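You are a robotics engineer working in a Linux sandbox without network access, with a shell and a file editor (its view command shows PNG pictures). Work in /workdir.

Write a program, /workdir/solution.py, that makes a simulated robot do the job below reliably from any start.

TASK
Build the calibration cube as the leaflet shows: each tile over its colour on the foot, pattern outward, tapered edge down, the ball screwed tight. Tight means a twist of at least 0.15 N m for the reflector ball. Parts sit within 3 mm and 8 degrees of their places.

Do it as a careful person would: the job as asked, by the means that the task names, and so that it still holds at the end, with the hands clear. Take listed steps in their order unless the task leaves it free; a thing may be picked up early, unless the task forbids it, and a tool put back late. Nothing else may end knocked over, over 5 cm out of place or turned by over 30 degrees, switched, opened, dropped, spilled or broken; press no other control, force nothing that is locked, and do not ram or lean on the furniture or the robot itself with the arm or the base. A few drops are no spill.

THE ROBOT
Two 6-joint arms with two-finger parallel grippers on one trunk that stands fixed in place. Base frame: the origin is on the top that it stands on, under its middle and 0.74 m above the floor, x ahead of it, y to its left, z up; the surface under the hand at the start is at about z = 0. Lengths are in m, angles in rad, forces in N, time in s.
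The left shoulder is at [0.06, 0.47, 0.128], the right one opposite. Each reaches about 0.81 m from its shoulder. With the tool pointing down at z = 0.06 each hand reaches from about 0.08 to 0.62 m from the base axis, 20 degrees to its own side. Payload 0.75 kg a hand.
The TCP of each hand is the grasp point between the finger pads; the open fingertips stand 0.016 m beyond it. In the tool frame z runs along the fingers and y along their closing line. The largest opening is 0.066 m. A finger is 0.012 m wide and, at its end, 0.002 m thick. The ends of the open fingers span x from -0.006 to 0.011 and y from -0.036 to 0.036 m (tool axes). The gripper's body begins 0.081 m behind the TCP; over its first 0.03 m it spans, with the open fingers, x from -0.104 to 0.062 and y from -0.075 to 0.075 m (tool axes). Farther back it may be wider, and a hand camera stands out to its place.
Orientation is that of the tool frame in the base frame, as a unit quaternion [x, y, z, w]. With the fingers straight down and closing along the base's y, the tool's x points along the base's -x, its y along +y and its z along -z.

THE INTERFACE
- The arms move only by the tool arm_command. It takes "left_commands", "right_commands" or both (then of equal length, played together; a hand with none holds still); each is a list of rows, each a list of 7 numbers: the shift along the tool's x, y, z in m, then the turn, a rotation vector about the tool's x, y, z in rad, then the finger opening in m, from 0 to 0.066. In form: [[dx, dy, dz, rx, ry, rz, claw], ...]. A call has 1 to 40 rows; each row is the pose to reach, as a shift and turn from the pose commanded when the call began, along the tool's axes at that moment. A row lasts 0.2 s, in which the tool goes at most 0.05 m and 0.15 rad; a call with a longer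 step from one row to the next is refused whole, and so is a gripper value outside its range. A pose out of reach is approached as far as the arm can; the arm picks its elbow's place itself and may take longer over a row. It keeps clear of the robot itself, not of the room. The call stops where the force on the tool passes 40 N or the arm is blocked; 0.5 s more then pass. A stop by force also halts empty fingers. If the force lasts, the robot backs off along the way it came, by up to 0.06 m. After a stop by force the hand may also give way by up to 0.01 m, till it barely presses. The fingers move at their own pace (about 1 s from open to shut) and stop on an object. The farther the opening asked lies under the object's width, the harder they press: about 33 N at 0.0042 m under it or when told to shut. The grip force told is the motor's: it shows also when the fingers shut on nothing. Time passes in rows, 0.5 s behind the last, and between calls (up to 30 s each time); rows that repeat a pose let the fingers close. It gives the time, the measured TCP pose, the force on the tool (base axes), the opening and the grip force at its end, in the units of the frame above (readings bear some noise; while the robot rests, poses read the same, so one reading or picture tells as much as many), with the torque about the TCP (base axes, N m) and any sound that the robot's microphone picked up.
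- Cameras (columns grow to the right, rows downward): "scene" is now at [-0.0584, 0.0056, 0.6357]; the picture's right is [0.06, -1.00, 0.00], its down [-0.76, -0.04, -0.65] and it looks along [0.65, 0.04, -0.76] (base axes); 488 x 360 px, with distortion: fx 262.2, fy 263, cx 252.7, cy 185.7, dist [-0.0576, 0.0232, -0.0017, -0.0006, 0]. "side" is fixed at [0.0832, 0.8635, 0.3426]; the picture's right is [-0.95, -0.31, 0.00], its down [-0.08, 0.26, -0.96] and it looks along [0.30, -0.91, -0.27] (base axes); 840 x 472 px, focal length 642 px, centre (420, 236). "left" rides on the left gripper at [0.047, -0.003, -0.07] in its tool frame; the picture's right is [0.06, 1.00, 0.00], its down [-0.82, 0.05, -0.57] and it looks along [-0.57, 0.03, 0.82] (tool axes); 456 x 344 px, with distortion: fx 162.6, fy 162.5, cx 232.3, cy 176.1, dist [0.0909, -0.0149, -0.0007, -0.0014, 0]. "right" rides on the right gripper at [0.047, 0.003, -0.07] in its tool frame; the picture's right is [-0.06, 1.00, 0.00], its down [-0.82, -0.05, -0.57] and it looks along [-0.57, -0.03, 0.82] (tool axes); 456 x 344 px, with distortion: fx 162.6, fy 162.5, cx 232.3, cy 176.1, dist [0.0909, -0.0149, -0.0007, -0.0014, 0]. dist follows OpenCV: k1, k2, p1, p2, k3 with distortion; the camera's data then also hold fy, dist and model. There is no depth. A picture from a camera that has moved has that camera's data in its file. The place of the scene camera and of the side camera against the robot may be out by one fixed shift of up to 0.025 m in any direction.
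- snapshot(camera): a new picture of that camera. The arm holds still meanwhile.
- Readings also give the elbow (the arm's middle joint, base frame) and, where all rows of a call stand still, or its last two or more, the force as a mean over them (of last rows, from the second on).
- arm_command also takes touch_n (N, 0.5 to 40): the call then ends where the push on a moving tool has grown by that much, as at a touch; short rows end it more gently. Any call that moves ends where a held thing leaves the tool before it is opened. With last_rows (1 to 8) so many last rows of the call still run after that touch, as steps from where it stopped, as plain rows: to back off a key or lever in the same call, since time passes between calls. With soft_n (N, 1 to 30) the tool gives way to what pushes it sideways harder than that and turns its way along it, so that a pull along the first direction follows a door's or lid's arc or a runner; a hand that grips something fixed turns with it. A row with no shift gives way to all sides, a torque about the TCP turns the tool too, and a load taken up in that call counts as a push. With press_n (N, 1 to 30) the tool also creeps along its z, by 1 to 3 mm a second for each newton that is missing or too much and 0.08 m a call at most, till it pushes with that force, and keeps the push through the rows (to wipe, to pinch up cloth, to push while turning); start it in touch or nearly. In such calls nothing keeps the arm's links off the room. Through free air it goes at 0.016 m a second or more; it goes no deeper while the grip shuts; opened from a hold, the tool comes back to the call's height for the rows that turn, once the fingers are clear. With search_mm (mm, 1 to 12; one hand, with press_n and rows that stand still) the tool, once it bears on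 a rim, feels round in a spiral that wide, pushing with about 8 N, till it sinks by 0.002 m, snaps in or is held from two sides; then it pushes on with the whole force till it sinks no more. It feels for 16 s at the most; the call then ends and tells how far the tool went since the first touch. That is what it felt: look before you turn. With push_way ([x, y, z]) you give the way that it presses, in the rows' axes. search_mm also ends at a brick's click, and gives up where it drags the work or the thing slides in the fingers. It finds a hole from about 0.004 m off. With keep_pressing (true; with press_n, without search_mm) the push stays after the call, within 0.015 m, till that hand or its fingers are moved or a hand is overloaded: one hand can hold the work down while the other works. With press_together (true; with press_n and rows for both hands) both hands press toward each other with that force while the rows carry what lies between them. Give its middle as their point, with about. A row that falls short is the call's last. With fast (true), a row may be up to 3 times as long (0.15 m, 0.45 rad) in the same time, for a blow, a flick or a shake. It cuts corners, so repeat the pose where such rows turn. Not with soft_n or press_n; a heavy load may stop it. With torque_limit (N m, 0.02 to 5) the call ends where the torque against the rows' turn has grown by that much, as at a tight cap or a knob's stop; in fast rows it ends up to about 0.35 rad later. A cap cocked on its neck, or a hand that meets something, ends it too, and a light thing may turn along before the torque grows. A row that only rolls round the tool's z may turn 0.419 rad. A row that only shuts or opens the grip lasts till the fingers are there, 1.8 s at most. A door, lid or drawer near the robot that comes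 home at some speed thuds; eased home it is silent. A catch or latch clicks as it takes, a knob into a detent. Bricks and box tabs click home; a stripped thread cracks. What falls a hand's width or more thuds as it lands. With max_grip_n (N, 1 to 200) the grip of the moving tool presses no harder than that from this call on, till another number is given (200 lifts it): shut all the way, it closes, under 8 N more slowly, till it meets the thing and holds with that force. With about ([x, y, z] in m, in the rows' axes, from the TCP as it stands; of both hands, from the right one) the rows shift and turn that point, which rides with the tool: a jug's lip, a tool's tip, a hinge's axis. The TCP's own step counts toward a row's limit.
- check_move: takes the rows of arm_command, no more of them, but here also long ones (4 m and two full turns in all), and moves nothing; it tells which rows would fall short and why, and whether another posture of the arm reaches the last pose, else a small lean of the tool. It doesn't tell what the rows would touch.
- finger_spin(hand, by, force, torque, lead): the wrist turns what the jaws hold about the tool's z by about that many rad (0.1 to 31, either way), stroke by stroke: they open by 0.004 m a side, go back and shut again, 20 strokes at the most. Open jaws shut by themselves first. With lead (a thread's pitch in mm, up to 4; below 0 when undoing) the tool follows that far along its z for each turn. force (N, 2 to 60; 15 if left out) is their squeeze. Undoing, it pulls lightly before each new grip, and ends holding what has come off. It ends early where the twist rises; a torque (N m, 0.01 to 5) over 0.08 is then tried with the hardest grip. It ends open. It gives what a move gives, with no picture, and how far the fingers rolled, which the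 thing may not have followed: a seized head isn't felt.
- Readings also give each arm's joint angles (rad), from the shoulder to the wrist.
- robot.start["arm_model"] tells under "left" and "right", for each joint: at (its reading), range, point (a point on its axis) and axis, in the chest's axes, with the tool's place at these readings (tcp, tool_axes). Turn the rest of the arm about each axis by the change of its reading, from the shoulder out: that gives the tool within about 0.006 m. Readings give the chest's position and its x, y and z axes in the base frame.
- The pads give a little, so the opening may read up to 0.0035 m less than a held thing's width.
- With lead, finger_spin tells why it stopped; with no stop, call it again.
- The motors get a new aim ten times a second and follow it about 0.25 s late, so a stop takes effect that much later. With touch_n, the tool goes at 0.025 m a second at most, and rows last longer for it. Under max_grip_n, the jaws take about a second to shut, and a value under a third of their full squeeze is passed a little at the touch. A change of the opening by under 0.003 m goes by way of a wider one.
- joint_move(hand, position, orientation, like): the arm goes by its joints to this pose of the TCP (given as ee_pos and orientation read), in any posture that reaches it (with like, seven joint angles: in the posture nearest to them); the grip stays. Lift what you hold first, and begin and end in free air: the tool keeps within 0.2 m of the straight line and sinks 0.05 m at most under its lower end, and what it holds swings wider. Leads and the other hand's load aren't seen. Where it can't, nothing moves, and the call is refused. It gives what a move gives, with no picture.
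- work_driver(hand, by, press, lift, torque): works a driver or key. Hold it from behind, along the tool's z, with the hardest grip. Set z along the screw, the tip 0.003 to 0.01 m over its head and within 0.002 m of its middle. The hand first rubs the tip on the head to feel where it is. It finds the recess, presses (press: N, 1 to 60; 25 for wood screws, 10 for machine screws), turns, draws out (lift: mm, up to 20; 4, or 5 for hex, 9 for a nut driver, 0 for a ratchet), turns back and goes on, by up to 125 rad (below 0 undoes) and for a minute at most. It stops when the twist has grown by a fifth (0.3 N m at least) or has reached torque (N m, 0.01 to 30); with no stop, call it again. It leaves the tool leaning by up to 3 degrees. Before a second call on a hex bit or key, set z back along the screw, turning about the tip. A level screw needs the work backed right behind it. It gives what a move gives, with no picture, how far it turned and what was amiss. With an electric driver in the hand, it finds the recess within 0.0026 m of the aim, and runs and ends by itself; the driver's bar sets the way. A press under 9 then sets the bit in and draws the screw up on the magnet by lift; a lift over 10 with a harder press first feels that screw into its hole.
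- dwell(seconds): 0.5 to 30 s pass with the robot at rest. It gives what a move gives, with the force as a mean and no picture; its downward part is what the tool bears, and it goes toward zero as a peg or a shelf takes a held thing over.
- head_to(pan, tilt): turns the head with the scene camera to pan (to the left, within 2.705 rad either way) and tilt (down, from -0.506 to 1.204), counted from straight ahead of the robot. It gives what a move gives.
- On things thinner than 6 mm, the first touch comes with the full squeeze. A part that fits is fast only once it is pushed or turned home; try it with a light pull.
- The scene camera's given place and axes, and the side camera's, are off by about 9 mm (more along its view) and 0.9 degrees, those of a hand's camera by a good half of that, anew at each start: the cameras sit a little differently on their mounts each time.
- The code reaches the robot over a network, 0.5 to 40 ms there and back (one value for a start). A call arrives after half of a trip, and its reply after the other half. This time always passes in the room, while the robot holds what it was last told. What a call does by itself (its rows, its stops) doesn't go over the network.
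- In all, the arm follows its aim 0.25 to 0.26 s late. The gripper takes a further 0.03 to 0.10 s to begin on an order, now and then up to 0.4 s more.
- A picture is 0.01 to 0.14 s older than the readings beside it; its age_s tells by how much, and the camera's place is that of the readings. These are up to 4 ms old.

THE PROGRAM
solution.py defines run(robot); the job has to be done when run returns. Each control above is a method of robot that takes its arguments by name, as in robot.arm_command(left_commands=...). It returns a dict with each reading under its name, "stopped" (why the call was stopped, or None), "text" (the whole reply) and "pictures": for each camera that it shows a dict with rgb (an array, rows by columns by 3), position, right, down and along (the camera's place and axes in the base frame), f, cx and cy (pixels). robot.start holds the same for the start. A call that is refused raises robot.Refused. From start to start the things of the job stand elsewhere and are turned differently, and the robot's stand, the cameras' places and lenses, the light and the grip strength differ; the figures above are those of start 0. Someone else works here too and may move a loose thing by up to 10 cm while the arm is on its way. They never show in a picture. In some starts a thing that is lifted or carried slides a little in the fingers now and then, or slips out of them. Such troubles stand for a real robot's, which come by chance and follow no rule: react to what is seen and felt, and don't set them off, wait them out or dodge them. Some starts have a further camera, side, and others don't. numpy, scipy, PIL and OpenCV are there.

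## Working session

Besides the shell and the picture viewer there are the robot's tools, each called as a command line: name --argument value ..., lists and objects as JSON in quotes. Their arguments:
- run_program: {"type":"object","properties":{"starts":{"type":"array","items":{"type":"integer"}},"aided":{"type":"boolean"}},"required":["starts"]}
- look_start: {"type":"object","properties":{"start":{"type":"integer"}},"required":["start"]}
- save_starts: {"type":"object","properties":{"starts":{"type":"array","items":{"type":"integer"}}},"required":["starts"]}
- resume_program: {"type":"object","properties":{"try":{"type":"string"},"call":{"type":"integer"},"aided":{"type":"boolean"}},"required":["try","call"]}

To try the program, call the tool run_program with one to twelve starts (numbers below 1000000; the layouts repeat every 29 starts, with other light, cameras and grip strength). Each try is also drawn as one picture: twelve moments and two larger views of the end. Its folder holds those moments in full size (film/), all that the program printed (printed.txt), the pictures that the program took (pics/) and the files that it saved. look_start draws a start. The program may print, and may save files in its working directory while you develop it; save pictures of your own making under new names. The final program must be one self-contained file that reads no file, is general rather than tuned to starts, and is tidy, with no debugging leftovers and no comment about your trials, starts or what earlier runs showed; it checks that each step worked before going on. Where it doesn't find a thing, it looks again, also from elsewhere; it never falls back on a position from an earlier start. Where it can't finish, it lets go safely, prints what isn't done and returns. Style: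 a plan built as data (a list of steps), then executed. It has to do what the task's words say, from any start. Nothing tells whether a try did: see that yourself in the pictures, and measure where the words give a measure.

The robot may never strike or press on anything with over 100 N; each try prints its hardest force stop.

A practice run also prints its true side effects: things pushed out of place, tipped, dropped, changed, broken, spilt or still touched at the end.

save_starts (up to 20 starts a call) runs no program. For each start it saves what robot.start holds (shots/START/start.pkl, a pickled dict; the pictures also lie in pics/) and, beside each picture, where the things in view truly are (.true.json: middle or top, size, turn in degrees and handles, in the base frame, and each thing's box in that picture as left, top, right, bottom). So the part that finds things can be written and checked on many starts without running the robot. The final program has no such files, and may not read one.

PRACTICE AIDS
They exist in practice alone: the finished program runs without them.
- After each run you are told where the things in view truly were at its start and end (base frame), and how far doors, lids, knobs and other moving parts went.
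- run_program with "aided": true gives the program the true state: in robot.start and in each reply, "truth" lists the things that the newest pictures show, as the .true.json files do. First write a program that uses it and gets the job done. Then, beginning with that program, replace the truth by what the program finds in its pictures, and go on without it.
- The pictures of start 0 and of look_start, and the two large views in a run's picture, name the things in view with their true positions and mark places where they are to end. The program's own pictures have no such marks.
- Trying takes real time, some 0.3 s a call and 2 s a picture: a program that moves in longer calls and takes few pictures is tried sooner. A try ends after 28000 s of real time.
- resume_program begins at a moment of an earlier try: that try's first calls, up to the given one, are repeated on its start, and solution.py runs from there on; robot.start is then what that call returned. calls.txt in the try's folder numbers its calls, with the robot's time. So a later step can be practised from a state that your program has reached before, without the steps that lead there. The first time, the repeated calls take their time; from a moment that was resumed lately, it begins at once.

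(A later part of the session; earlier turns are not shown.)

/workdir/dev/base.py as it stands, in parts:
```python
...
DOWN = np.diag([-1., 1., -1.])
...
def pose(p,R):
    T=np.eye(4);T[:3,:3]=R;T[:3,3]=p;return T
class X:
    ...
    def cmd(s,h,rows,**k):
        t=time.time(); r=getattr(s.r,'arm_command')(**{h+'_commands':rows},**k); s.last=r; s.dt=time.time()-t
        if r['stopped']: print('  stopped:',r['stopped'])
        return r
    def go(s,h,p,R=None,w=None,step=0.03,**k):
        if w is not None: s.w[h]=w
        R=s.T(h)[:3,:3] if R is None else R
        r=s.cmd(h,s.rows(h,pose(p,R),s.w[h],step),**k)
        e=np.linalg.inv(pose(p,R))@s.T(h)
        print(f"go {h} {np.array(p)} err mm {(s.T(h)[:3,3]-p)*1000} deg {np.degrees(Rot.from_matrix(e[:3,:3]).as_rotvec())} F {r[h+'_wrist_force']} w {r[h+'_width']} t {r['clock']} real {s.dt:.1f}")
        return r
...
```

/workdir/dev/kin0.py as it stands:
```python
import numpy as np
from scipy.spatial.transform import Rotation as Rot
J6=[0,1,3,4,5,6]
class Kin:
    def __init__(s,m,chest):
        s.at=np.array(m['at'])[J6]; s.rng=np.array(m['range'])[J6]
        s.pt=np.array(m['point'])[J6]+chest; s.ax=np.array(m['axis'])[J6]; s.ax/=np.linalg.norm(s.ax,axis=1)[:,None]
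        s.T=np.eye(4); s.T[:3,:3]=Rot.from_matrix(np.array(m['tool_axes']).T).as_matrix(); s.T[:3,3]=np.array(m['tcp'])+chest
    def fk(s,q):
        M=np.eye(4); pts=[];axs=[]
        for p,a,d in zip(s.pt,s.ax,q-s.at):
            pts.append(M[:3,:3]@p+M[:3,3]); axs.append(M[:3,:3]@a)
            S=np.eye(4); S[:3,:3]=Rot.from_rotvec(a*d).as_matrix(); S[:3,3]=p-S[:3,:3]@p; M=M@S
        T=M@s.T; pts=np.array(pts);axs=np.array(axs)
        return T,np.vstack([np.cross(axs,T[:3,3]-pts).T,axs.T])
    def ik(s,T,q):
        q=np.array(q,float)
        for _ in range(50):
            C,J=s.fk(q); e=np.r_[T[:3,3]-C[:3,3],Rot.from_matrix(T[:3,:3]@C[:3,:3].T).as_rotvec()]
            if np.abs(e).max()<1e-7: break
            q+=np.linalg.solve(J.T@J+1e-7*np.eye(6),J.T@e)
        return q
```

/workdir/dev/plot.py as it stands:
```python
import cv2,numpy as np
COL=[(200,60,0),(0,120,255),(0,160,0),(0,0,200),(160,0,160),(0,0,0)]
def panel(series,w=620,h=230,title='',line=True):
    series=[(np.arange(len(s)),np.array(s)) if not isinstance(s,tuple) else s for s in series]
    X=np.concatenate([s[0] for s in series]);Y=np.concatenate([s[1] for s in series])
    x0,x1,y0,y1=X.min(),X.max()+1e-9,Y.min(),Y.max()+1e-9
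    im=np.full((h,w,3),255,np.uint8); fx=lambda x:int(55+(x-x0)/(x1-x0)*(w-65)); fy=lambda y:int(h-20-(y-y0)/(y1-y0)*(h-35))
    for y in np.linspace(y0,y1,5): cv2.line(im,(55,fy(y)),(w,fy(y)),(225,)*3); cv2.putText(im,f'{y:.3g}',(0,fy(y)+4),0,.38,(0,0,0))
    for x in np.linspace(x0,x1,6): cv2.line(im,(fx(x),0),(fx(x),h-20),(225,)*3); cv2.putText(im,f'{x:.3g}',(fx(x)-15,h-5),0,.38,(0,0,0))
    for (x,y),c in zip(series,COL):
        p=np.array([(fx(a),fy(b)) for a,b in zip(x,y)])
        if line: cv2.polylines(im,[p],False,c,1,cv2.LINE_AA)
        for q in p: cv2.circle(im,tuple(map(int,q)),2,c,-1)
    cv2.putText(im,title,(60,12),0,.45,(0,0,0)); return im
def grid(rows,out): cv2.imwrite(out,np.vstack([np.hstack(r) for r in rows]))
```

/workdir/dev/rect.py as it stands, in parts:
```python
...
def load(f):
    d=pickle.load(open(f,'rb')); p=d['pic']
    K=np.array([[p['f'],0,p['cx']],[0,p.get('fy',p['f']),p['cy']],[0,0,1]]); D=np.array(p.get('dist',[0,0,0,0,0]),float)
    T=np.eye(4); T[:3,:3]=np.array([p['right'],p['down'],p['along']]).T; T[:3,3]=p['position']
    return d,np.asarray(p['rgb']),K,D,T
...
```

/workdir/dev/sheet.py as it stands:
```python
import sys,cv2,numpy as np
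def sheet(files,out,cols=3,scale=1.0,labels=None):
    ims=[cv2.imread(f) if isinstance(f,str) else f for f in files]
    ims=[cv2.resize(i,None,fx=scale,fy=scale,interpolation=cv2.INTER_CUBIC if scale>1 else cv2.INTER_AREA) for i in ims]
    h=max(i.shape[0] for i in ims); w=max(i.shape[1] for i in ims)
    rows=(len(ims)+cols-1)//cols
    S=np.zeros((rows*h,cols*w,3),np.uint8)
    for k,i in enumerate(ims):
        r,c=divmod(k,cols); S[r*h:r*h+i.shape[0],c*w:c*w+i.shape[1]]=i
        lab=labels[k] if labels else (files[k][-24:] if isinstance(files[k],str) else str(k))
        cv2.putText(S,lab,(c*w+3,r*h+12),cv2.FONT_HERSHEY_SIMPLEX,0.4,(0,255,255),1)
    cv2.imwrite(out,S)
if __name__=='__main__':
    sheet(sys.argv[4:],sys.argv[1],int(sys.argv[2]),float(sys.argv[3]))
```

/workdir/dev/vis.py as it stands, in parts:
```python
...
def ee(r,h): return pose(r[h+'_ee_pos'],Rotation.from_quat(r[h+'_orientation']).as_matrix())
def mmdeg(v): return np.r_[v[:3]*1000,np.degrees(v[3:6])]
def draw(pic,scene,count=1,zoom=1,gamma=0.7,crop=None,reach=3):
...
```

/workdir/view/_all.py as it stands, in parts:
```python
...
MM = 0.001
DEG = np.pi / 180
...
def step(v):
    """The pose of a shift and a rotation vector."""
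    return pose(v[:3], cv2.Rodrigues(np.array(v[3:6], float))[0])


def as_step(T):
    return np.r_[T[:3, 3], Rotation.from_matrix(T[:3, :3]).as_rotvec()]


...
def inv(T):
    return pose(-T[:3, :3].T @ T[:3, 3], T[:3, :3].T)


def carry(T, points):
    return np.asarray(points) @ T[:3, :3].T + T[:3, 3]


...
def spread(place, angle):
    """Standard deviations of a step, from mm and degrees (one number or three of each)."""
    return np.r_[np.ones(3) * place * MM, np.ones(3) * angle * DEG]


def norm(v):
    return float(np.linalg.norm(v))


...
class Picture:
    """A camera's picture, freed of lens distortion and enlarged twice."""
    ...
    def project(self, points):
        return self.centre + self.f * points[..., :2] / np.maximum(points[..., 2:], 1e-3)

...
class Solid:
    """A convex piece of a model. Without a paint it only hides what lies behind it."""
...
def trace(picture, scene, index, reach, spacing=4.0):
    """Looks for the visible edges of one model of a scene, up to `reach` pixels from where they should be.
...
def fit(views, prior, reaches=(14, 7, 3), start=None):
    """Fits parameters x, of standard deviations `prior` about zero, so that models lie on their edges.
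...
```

View /workdir/view/a.png

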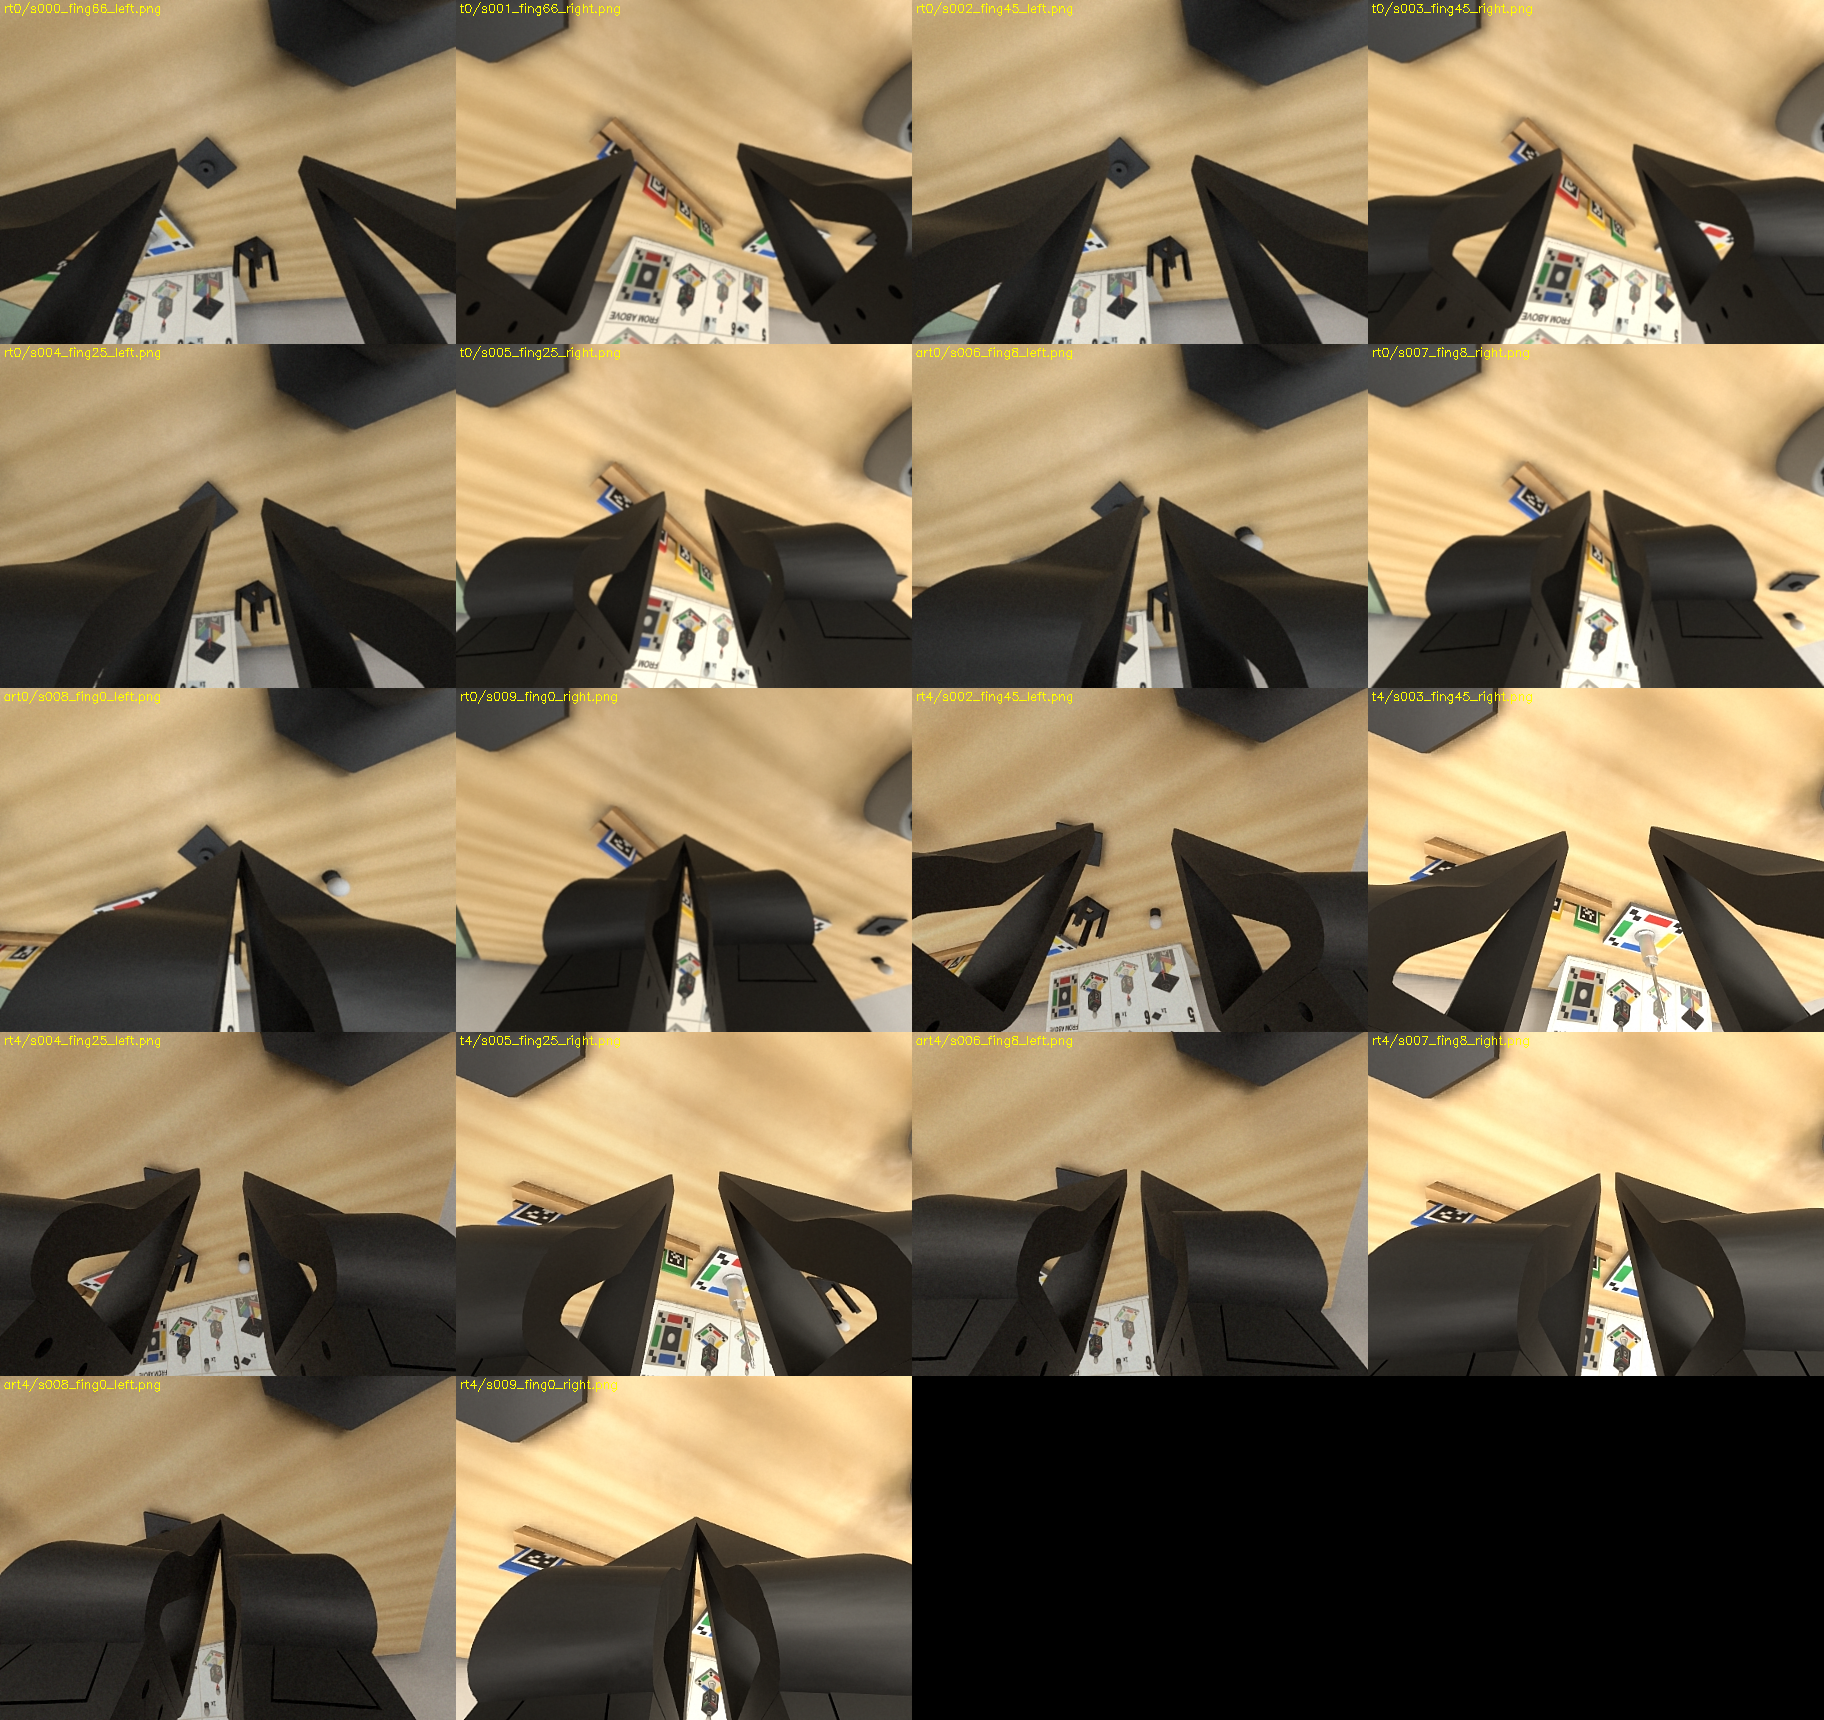

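```bash
cd /workdir; cat > dev/fingers.py <<'E'
from vis import *
from scipy.optimize import least_squares
from scipy.sparse import lil_matrix
NOM={'left':step(np.r_[np.array([47,-2.7,-70])*MM,np.array([-28.08,-26.46,83.6])*DEG]),'right':step(np.r_[np.array([47,2.7,-70])*MM,np.array([-26.88,-28.55,90.18])*DEG])}
# xa xb y0 t | xa2 xb2 y1 y2 (at 30mm up) | z
g0=np.array([5,-5,0,1.5, 10,-8,1,14,16.])
def pts(g,w,s):
    xa,xb,y0,t,xa2,xb2,y1,y2,z=g; h=w*500
    P=np.array([(xa,h+y0,z),(xb,h+y0,z),(xa,h+y0+t,z),(xb,h+y0+t,z),(xa2,h+y1,z-30),(xb2,h+y1,z-30),(xa2,h+y2,z-30),(xb2,h+y2,z-30)])*MM
    return P*[1,s,1]
ED=[(0,1),(1,5),(2,6)]
def model(g,w):
    out=[]
    for s in (-1,1):
        P=pts(g,w,s); out.append(Solid(P,'black'))
        Q=P[4:]; out.append(Solid(np.vstack([Q+[0,0,1e-4],Q+1.2*(Q-P[:4])]),None))
    return out
cams=[]
for s in range(40):
    st=pickle.load(open(f'shots/{s}/start.pkl','rb'))
    for h in ('left','right'):
        pics=[(st['pictures'][h],st[h+'_width'])]
        if s in (0,4):
            for f in sorted(glob.glob(f'runs/005_start{s}/s*fing*_{h}.pkl'))[:3]:
                d=pickle.load(open(f,'rb')); pics.append((d['pic'],d['last'][h+'_width']))
        cams.append((h,pics))
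g=g0.copy(); X=np.zeros((len(cams),6)); prior=spread((4,4,6),0.6)
for it in range(4):
    obs=[]
    for ci,(h,pics) in enumerate(cams):
        PP=[(Picture(p),w,model(g,w)) for p,w in pics]
        r=fit(lambda x:[(p,[(m,inv(NOM[h]@step(x)))],1) for p,w,m in PP],prior,(40,25,14,7,3) if it<2 else (7,3),start=X[ci]); X[ci]=r.x
        if it==3: print(ci//2,h,mmdeg(r.x),r.agreeing,r.expected,round(r.rms,2))
        for p,w,m in PP:
            T=inv(NOM[h]@step(r.x)); P,n,at,ok=trace(p,[(m,T)],0,8 if it<2 else 3)
            uv=p.project(carry(T,P)); uv=uv+n*(at-(uv*n).sum(1))[:,None]
            for s in (-1,1):
                F=pts(g,w,s)
                for e,(a,b) in enumerate(ED):
                    d=F[b]-F[a]; on=ok&(np.linalg.norm(np.cross(P-F[a],d),axis=1)/norm(d)<1e-5)
                    if on.any(): obs.append((ci,w,s,e,p.rays(uv[on])))
    def res(v):
        g=v[:9]; X=v[9:].reshape(-1,6)*prior; Ts=[inv(NOM[c[0]]@step(x)) for c,x in zip(cams,X)]; o=[]
        for ci,w,s,e,rays in obs:
            F=carry(Ts[ci],pts(g,w,s)); n=np.cross(F[ED[e][0]],F[ED[e][1]]); o.append(rays@n/np.hypot(*n[:2])*325/0.5)
        return np.concatenate(o+[v[9:],(g-g0)/np.array([5,5,2,2,9,9,5,9,0.01])])
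    n=sum(len(o[4]) for o in obs); S=lil_matrix((n+X.size+9,9+X.size),dtype=int); k=0
    for ci,w,s,e,rays in obs: S[k:k+len(rays),:9]=1; S[k:k+len(rays),9+6*ci:15+6*ci]=1; k+=len(rays)
    for j in range(X.size): S[n+j,9+j]=1
    for j in range(9): S[n+X.size+j,j]=1
    v=np.r_[g,(X/prior).ravel()]
    from scipy.optimize._numdiff import approx_derivative,group_columns
    gr=group_columns(S.tocsr())
    for _ in range(6):
        f=res(v); J=approx_derivative(res,v,method='2-point',abs_step=1e-5,sparsity=(S.tocsr(),gr)); w=np.ones(len(f)); w[:n]=1/(1+(f[:n]/2)**2)
        JW=J.multiply(w[:,None]).tocsr(); v=v-np.linalg.solve((J.T@JW).toarray(),JW.T@f)
    g=v[:9]; X=v[9:].reshape(-1,6)*prior; print(g,np.median(np.abs(f[:n]))*.5, mmdeg(X.mean(0)),mmdeg(X.std(0)))
ims=[]
for ci in (0,1,8,9):
    h,pics=cams[ci]
    for p,w in pics[1::2]: ims.append(draw(Picture(p),[(model(g,w),inv(NOM[h]@step(X[ci])))],1,1,crop=(150,230,780,560)))
sheet(ims,'view/a.png',3)
E
time python3 dev/fingers.py
```

```text
[  7.34   -2.452  -0.068   1.82   13.514 -13.011   2.774  14.207  16.   ] 0.13292470065655668 [-0.271 -0.31   1.008 -0.017  0.157  0.136] [3.637 3.672 6.282 0.508 0.533 0.395]
[  7.433  -2.362  -0.089   1.812  13.52  -13.23    2.875  14.322  16.   ] 0.11927164809759311 [-0.244 -0.262  0.866 -0.033  0.132  0.1  ] [3.623 3.927 6.449 0.524 0.481 0.35 ]
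[  7.425  -2.384  -0.099   1.764  13.489 -13.291   2.902  14.445  16.   ] 0.11554143833569908 [-0.225 -0.278  0.916 -0.031  0.13   0.118] [3.644 3.762 6.404 0.314 0.427 0.322]
0 left [-3.064 -5.309  8.56  -0.487 -0.25  -0.167] [143, 141, 119, 87] [144, 144, 133, 122] 0.2
0 right [ 0.78   0.598 -7.273 -0.514  0.801  0.073] [105, 99, 91, 86] [109, 109, 100, 92] 0.26
1 left [-6.358  3.308 -0.244  0.602 -0.012  0.156] [112] [116] 0.17
1 right [ 1.304  0.577  5.87  -0.198  0.192 -0.223] [131] [133] 0.16
2 left [ 1.359 -0.732  4.643  0.121  0.065 -0.274] [127] [130] 0.25
2 right [ 3.818  1.836 -5.51   0.159 -0.235 -0.37 ] [105] [111] 0.21
3 left [ 2.309  2.987  0.341 -0.512  0.135  0.366] [119] [119] 0.19
3 right [ 1.361 -0.764  8.396 -0.243 -0.023  0.038] [138] [139] 0.15
4 left [ 6.239  4.125  1.483 -0.272  0.051 -0.201] [120, 114, 101, 91] [121, 121, 113, 102] 0.23
4 right [-3.532  2.318  6.9    0.39  -0.196 -0.291] [134, 133, 124, 113] [134, 134, 124, 113] 0.23
5 left [-2.433 -6.038 -0.798  0.68   0.32  -0.342] [122] [124] 0.19
5 right [ 4.534  6.327 -5.702  0.431  0.258  0.31 ] [107] [107] 0.18
6 left [ 3.308 -0.919  8.113 -0.441  0.64  -0.358] [139] [139] 0.14
6 right [-2.123 -2.079 -1.722 -0.071 -0.105  0.392] [116] [119] 0.2
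7 left [-4.214 -3.541 -6.404  0.015 -0.21   0.339] [110] [110] 0.12
7 right [ 7.162  2.925 -2.268  0.124 -0.061  0.388] [113] [113] 0.16
8 left [-0.489  1.49   8.421 -0.004  0.214  0.519] [136] [138] 0.15
8 right [ 1.237  0.301 -6.446  0.248  0.367  0.156] [108] [110] 0.21
9 left [-3.496  1.781  6.332 -0.214  0.629 -0.286] [133] [133] 0.23
9 right [6.243 1.558 1.075 0.117 0.037 0.248] [108] [120] 0.21
10 left [-1.531 -3.966 -0.044 -0.092  0.738  0.043] [120] [123] 0.22
10 right [ 0.571  0.21  -9.274 -0.017  0.114  0.697] [101] [104] 0.23
11 left [-6.301  2.494 -1.783 -0.173  0.531  0.162] [115] [115] 0.16
11 right [ 3.943  6.85  -6.391 -0.319 -0.264  0.807] [106] [106] 0.21
12 left [ 1.954  1.791 10.261  0.115 -0.038 -0.224] [140] [142] 0.2
12 right [-9.004  1.719 -4.354  0.191 -0.572  0.008] [113] [113] 0.17
13 left [-0.179  1.128 -0.257  0.237  1.021 -0.025] [116] [118] 0.19
13 right [ -5.491  -6.634 -10.507   0.015  -0.506   0.236] [104] [106] 0.19
14 left [-3.491  3.057 -6.162  0.005  0.331  0.423] [106] [107] 0.13
14 right [-0.06   1.173 -0.608  0.052 -0.261  0.222] [111] [118] 0.2
15 left [-2.458 -3.195 -3.192  0.116  0.184 -0.262] [104] [118] 0.22
15 right [ 2.116 -1.157  3.327 -0.127  0.096  0.384] [126] [126] 0.19
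16 left [-4.51   0.676 -0.061  0.185  0.431 -0.324] [118] [119] 0.16
16 right [ 6.083 -2.95   2.857 -0.012  0.189 -0.515] [45] [128] 0.37
17 left [-0.357 -8.593  6.518  0.136  0.234  0.264] [27] [139] 0.61
17 right [-1.628 -3.054 -0.889  0.251 -0.456  0.709] [107] [123] 0.25
18 left [-0.101 -3.18  -1.912  0.104  0.01   0.39 ] [120] [120] 0.15
18 right [-4.757  0.858 -3.902  0.334 -0.021  0.186] [111] [113] 0.18
19 left [ 0.884 -1.934  3.609 -0.239 -0.098  0.233] [110] [128] 0.13
19 right [-4.181 -4.734  4.484 -0.274 -0.23  -0.063] [100] [133] 0.35
20 left [-1.686 -1.936 11.192 -0.113  0.198  0.318] [145] [147] 0.19
20 right [-2.641 -3.548 -1.478 -0.042 -0.046 -0.291] [12] [126] 0.6
21 left [ 0.497  0.988  2.288 -0.255  0.257  0.5  ] [122] [125] 0.2
21 right [ 0.761  0.935  2.242  0.001 -0.332  0.472] [123] [123] 0.17
22 left [ 0.608 -2.199  0.314  0.208  0.737  0.04 ] [124] [124] 0.18
22 right [ 3.945 -1.075 12.111 -0.021 -0.001  0.252] [145] [149] 0.21
23 left [-0.362  1.605  4.369 -0.012  0.224 -0.102] [104] [129] 0.21
23 right [-0.171  0.233  2.328 -0.362  0.065  0.052] [113] [123] 0.28
24 left [ 2.872 -4.361  0.721  0.412  0.401 -0.131] [113] [127] 0.22
24 right [ 8.629  2.932 -3.193 -0.476  0.206  0.565] [107] [113] 0.24
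25 left [ -2.943  -5.093 -11.768  -0.2    -0.037  -0.383] [102] [104] 0.28
25 right [-0.618  6.985 -2.054 -0.27  -0.144 -0.079] [109] [111] 0.28
26 left [ 7.198 -1.414  6.732  0.709  0.448  0.517] [135] [137] 0.16
26 right [-2.483 -0.468 -0.255 -0.174 -0.129  0.367] [119] [121] 0.23
27 left [-5.46   2.083  6.428  0.106  0.497  0.223] [132] [133] 0.2
27 right [-1.06  -0.005  8.37  -0.432  0.126  0.174] [133] [139] 0.23
28 left [-1.458  4.923  5.06   0.153  0.121  0.428] [125] [128] 0.25
28 right [ 6.238 -1.316  0.335 -0.293 -0.229  0.349] [121] [121] 0.18
29 left [ -2.07    0.339 -10.022  -0.228   0.118   0.134] [103] [103] 0.19
29 right [ 4.609  2.075 -6.123 -0.198 -0.013 -0.228] [107] [110] 0.16
30 left [ 2.966  0.728  5.259 -0.007 -0.212  0.222] [130] [132] 0.24
30 right [ -3.86    8.776 -15.39   -0.216   0.027   0.469] [35] [91] 0.38
31 left [ 3.159 -2.822 -6.741 -0.229  0.237  0.348] [105] [112] 0.16
31 right [ 0.135  1.035  7.656 -0.038 -0.042  0.043] [130] [136] 0.25
32 left [ 0.634 -2.015 -2.165  0.067  0.648  0.117] [119] [119] 0.2
32 right [-1.564 -7.987  3.473  0.213 -0.039 -0.392] [14] [138] 0.67
33 left [ -1.625   4.683 -11.09    0.021   0.154   0.61 ] [98] [99] 0.22
33 right [ 2.64   0.008  4.661  0.057 -0.078  0.176] [128] [130] 0.12
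34 left [-0.89   3.981  5.521 -0.043  0.63   0.076] [127] [129] 0.25
34 right [-6.74   0.712 -4.412 -0.178 -0.944  0.517] [113] [113] 0.21
35 left [-3.104  5.226  2.271  0.113 -0.085 -0.062] [123] [123] 0.15
35 right [-3.83  -3.351 -3.187  0.328 -0.197 -0.055] [116] [118] 0.22
36 left [  1.248 -11.884  24.757  -0.084   0.098  -0.276] [94] [217] 0.27
36 right [-1.571  1.433  2.831  0.153  0.26  -0.493] [123] [125] 0.16
37 left [-1.798  3.273  1.396 -0.731 -0.297  0.072] [120] [122] 0.17
37 right [ 5.845 -4.49   9.445 -0.002 -0.516 -0.124] [144] [145] 0.17
38 left [ 0.849  1.373  5.247  0.406 -0.003 -0.286] [131] [131] 0.22
38 right [-6.44  -5.41   1.341  0.144 -0.026 -0.034] [125] [128] 0.21
39 left [ 0.763  1.697 -2.051  0.134  0.788  0.385] [114] [115] 0.22
39 right [ 0.2   -4.903  0.994 -0.228 -0.68   0.225] [124] [126] 0.24
[  7.419  -2.385  -0.099   1.782  13.488 -13.294   2.903  14.451  16.   ] 0.11460725065169725 [-0.224 -0.271  0.892 -0.033  0.125  0.113] [3.64  3.741 6.375 0.311 0.426 0.326]
real	0m24.377s
user	0m27.545s
sys	0m1.083s
```

View /workdir/view/a.png

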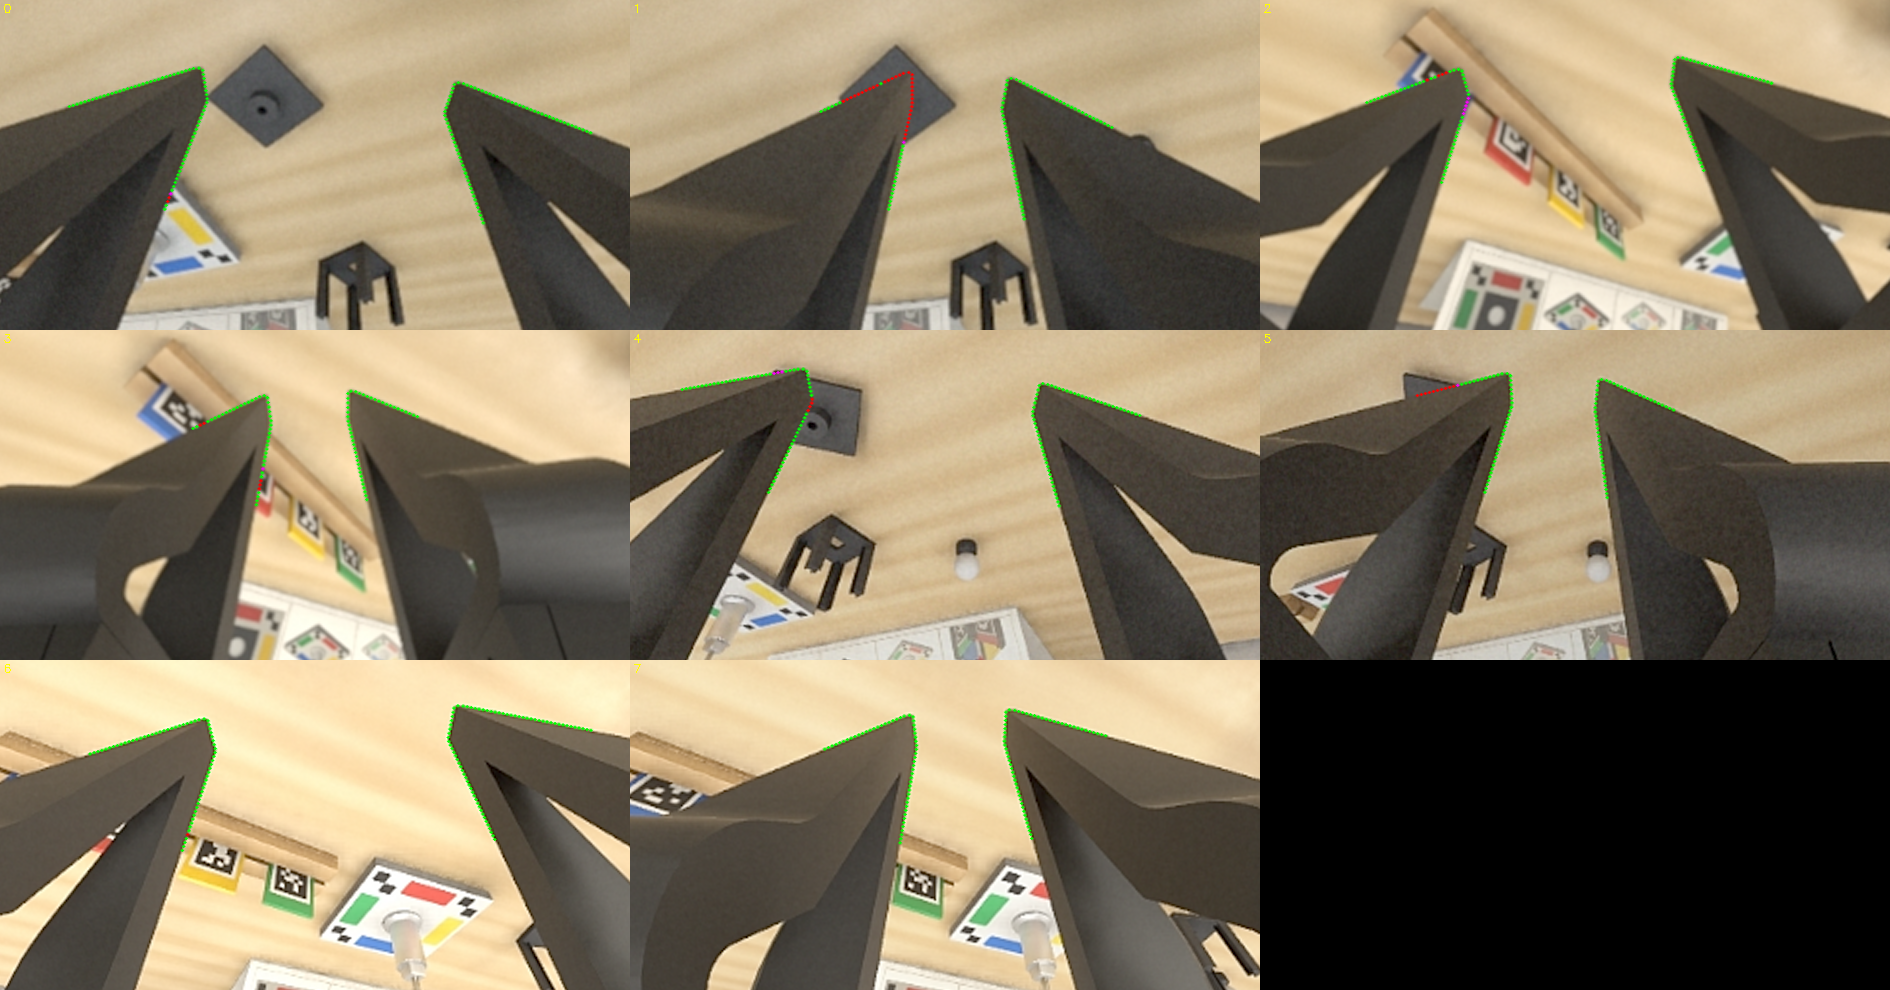

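```bash
cd /workdir; cat > dev/fric2.py <<'E'
from vis import *
from kin0 import *
from plot import *
am,log=pickle.load(open('runs/005_start4/log.pkl','rb'))
k=Kin(am['right'],np.array([0,0,0.128]))
Tc=ee(log[0][1],'right'); Q=[];C=[];E=[]
for d,r in log:
    Tc=Tc@step(np.array(d,float)); q0=np.array(r['right_joint angles'])[J6]; Q.append(q0); C.append(k.ik(Tc,q0)); E.append(mmdeg(as_step(inv(k.fk(q0)[0])@ee(r,'right'))))
Q=np.array(Q);C=np.array(C);E=np.array(E); print(E.mean(0),E.std(0))
grid([[panel([1e3*(Q[:,j]-Q[0,j]),1e3*(C[:,j]-Q[0,j])],w=900,title=f'q{j} mrad'),panel([1e3*(C[:,j]-Q[:,j])],w=900,title='lag')] for j in range(6)],'view/a.png')
M=[]
for f in sorted(glob.glob('runs/005_start4/s*right*.pkl'))[::6]:
    d=pickle.load(open(f,'rb')); p=Picture(d['pic']); M.append(mmdeg(as_step(inv(ee(d['last'],'right'))@p.stated)))
print(np.array(M))
print([round(b[1]['clock']-a[1]['clock'],2) for a,b in zip(log,log[1:])][:20])
E
python3 dev/fric2.py; python3 dev/sheet.py view/b.png 2 1.1 runs/004_start0/s003__side.png runs/004_start0/s010__side.png shots/4/pics/000_side.png shots/7/pics/000_side.png
```

```text
[-0.047 -0.023 -0.07  -0.028 -0.002 -0.008] [0.315 0.229 0.341 0.076 0.067 0.057]
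[[ 47.23    1.588 -69.088 -26.767 -28.515  90.2  ]
 [ 46.538   1.954 -69.194 -26.829 -28.642  90.174]
 [ 46.739   1.311 -69.361 -26.797 -28.554  90.136]
 [ 46.216   1.677 -69.218 -26.887 -28.672  90.132]
 [ 46.614   1.676 -68.915 -26.878 -28.65   90.188]
 [ 46.571   1.406 -69.072 -26.838 -28.578  90.199]
 [ 46.278   1.739 -69.312 -26.761 -28.482  90.25 ]
 [ 46.449   1.728 -69.006 -26.957 -28.575  90.148]
 [ 46.413   1.465 -69.189 -26.837 -28.569  90.205]
 [ 46.615   1.677 -69.015 -26.819 -28.594  90.219]
 [ 46.556   1.6   -69.33  -26.922 -28.528  90.232]
 [ 46.754   1.538 -69.025 -26.964 -28.578  90.164]
 [ 46.516   1.616 -69.214 -26.837 -28.643  90.154]
 [ 46.356   1.538 -69.324 -26.87  -28.486  90.174]
 [ 46.289   1.509 -69.229 -26.825 -28.496  90.295]
 [ 46.366   1.722 -69.155 -26.878 -28.561  90.179]
 [ 46.391   1.983 -69.486 -26.771 -28.54   90.251]
 [ 46.857   1.666 -69.078 -26.911 -28.561  90.205]
 [ 46.712   1.671 -69.043 -26.887 -28.691  90.146]
 [ 46.444   1.452 -69.339 -26.865 -28.417  90.159]
 [ 46.437   1.746 -69.431 -26.794 -28.524  90.212]]
[0.8, 0.8, 0.8, 0.8, 0.8, 0.8, 0.8, 0.8, 0.8, 0.8, 0.8, 0.8, 0.8, 0.8, 0.8, 0.8, 0.8, 0.8, 0.8, 0.8]
```

View /workdir/view/a.png

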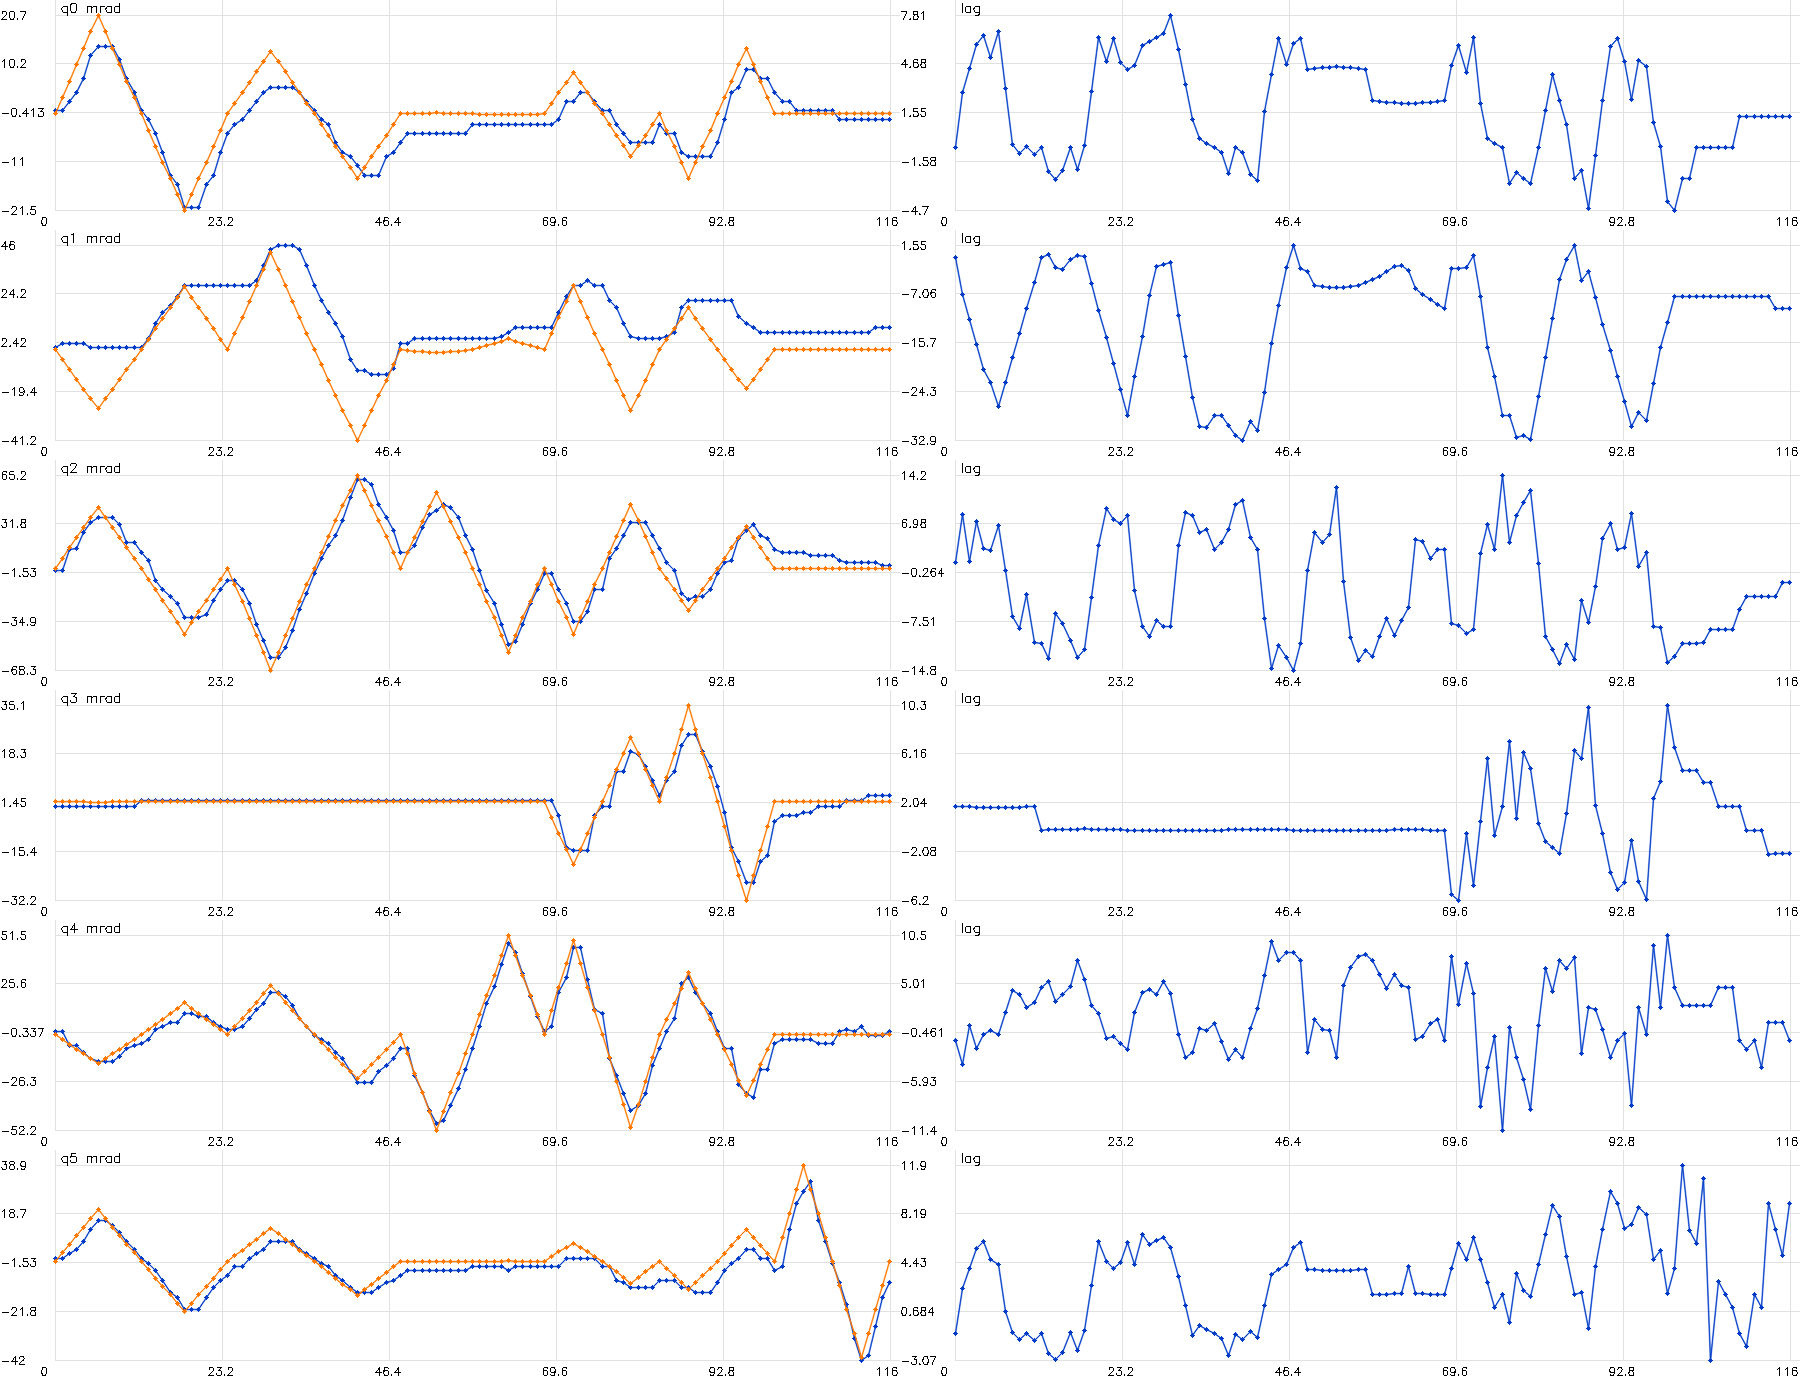

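View /workdir/view/b.png

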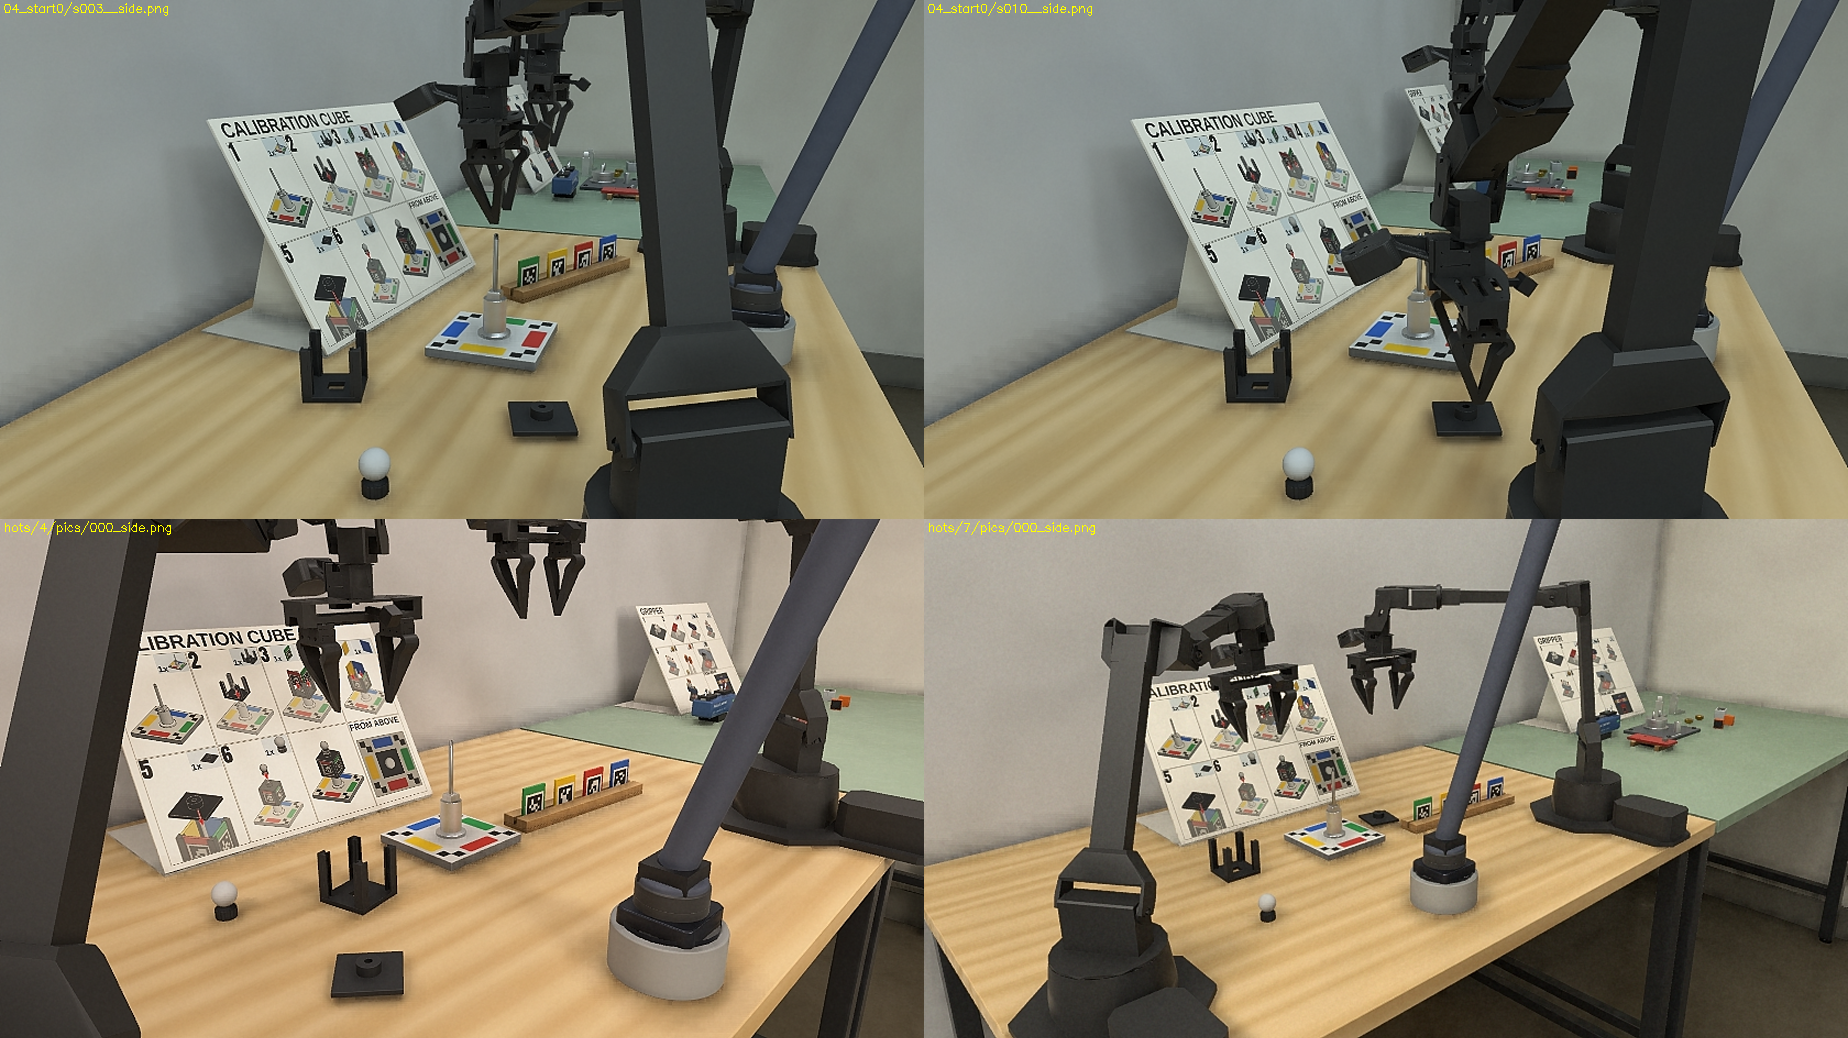

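```bash
cd /workdir; cat dev/base.py dev/kin0.py > solution.py; cat >> solution.py <<'E'
def lg(T): return np.r_[T[:3,3],Rot.from_matrix(T[:3,:3]).as_rotvec()]
def run(robot):
    x=X(robot); h='right'; k=Kin(robot.start['arm_model'][h],np.array([0,0,0.128]))
    x.go('left',[0.2,0.35,0.25],DOWN)
    x.go(h,[0.3,-0.06,0.25],DOWN); x.go(h,[0.3,-0.06,0.22],DOWN)
    delta=np.array([3.5,14,8,3,3,3])*1e-3
    Q=lambda: k.ik(x.T(h),np.array(x.last[h+'_joint angles'])[J6])
    st={'aim':Q()+np.array([0,1,1,0,-1,0])*delta}
    def send(aims):
        A=np.linalg.inv(k.fk(st['aim'])[0])
        x.cmd(h,[[*map(float,lg(A@k.fk(a)[0])),0.066] for a in aims]); st['aim']=aims[-1]
    base=pose([0.3,-0.06,0.22],DOWN); rng=np.random.default_rng(0); log=[]
    for mode in ('band1','band4','dith1','dith2','dith3'):
        off=np.zeros(6); E=[]
        for trial in range(8):
            T=base.copy(); T[:3,3]+=rng.uniform(-.004,.004,3); e=[]
            for it in range(3):
                q=Q(); qt=k.ik(T,q); d=qt-q; lag=st['aim']-q
                if mode.startswith('band'):
                    new=np.where(np.abs(d)>0.7e-3,np.sign(d)*delta,lag*0.7)
                    n=int(mode[-1]); send([q+new+d*(i+1)/n for i in range(n)])
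                else:
                    amps={'dith1':[1.6,-1.5,1.4,-1.3,1.2,-1.1,1,-.9,.8,-.6,0],
                          'dith2':[1.3,1.3,-1.15,-1.15,1,1,-.9,-.9,.8,.8,-.65,-.65,0],
                          'dith3':[2.4,-2.2,2,-1.8,1.7,-1.6,1.5,-1.4,1.3,-1.2,1.1,-1,.8,-.5,0]}[mode]
                    send([qt+off+a*delta*[1,1,-1,1,1,1] for a in amps]); off+=0.6*(qt-Q())
                e.append((x.T(h)[:3,3]-T[:3,3])*1000); log.append((mode,q,qt,st['aim'],Q()))
            E.append(e)
        E=np.array(E)[1:]; print(mode,'rms per try',np.sqrt((E**2).mean(0)).round(2).tolist(),'off',off*1000)
    p0=x.T(h)[:3,3]; x.last=robot.dwell(seconds=5); print('creep',(x.T(h)[:3,3]-p0)*1000)
    pickle.dump(log,open('log.pkl','wb'))
E
```

```text
(no output)
```

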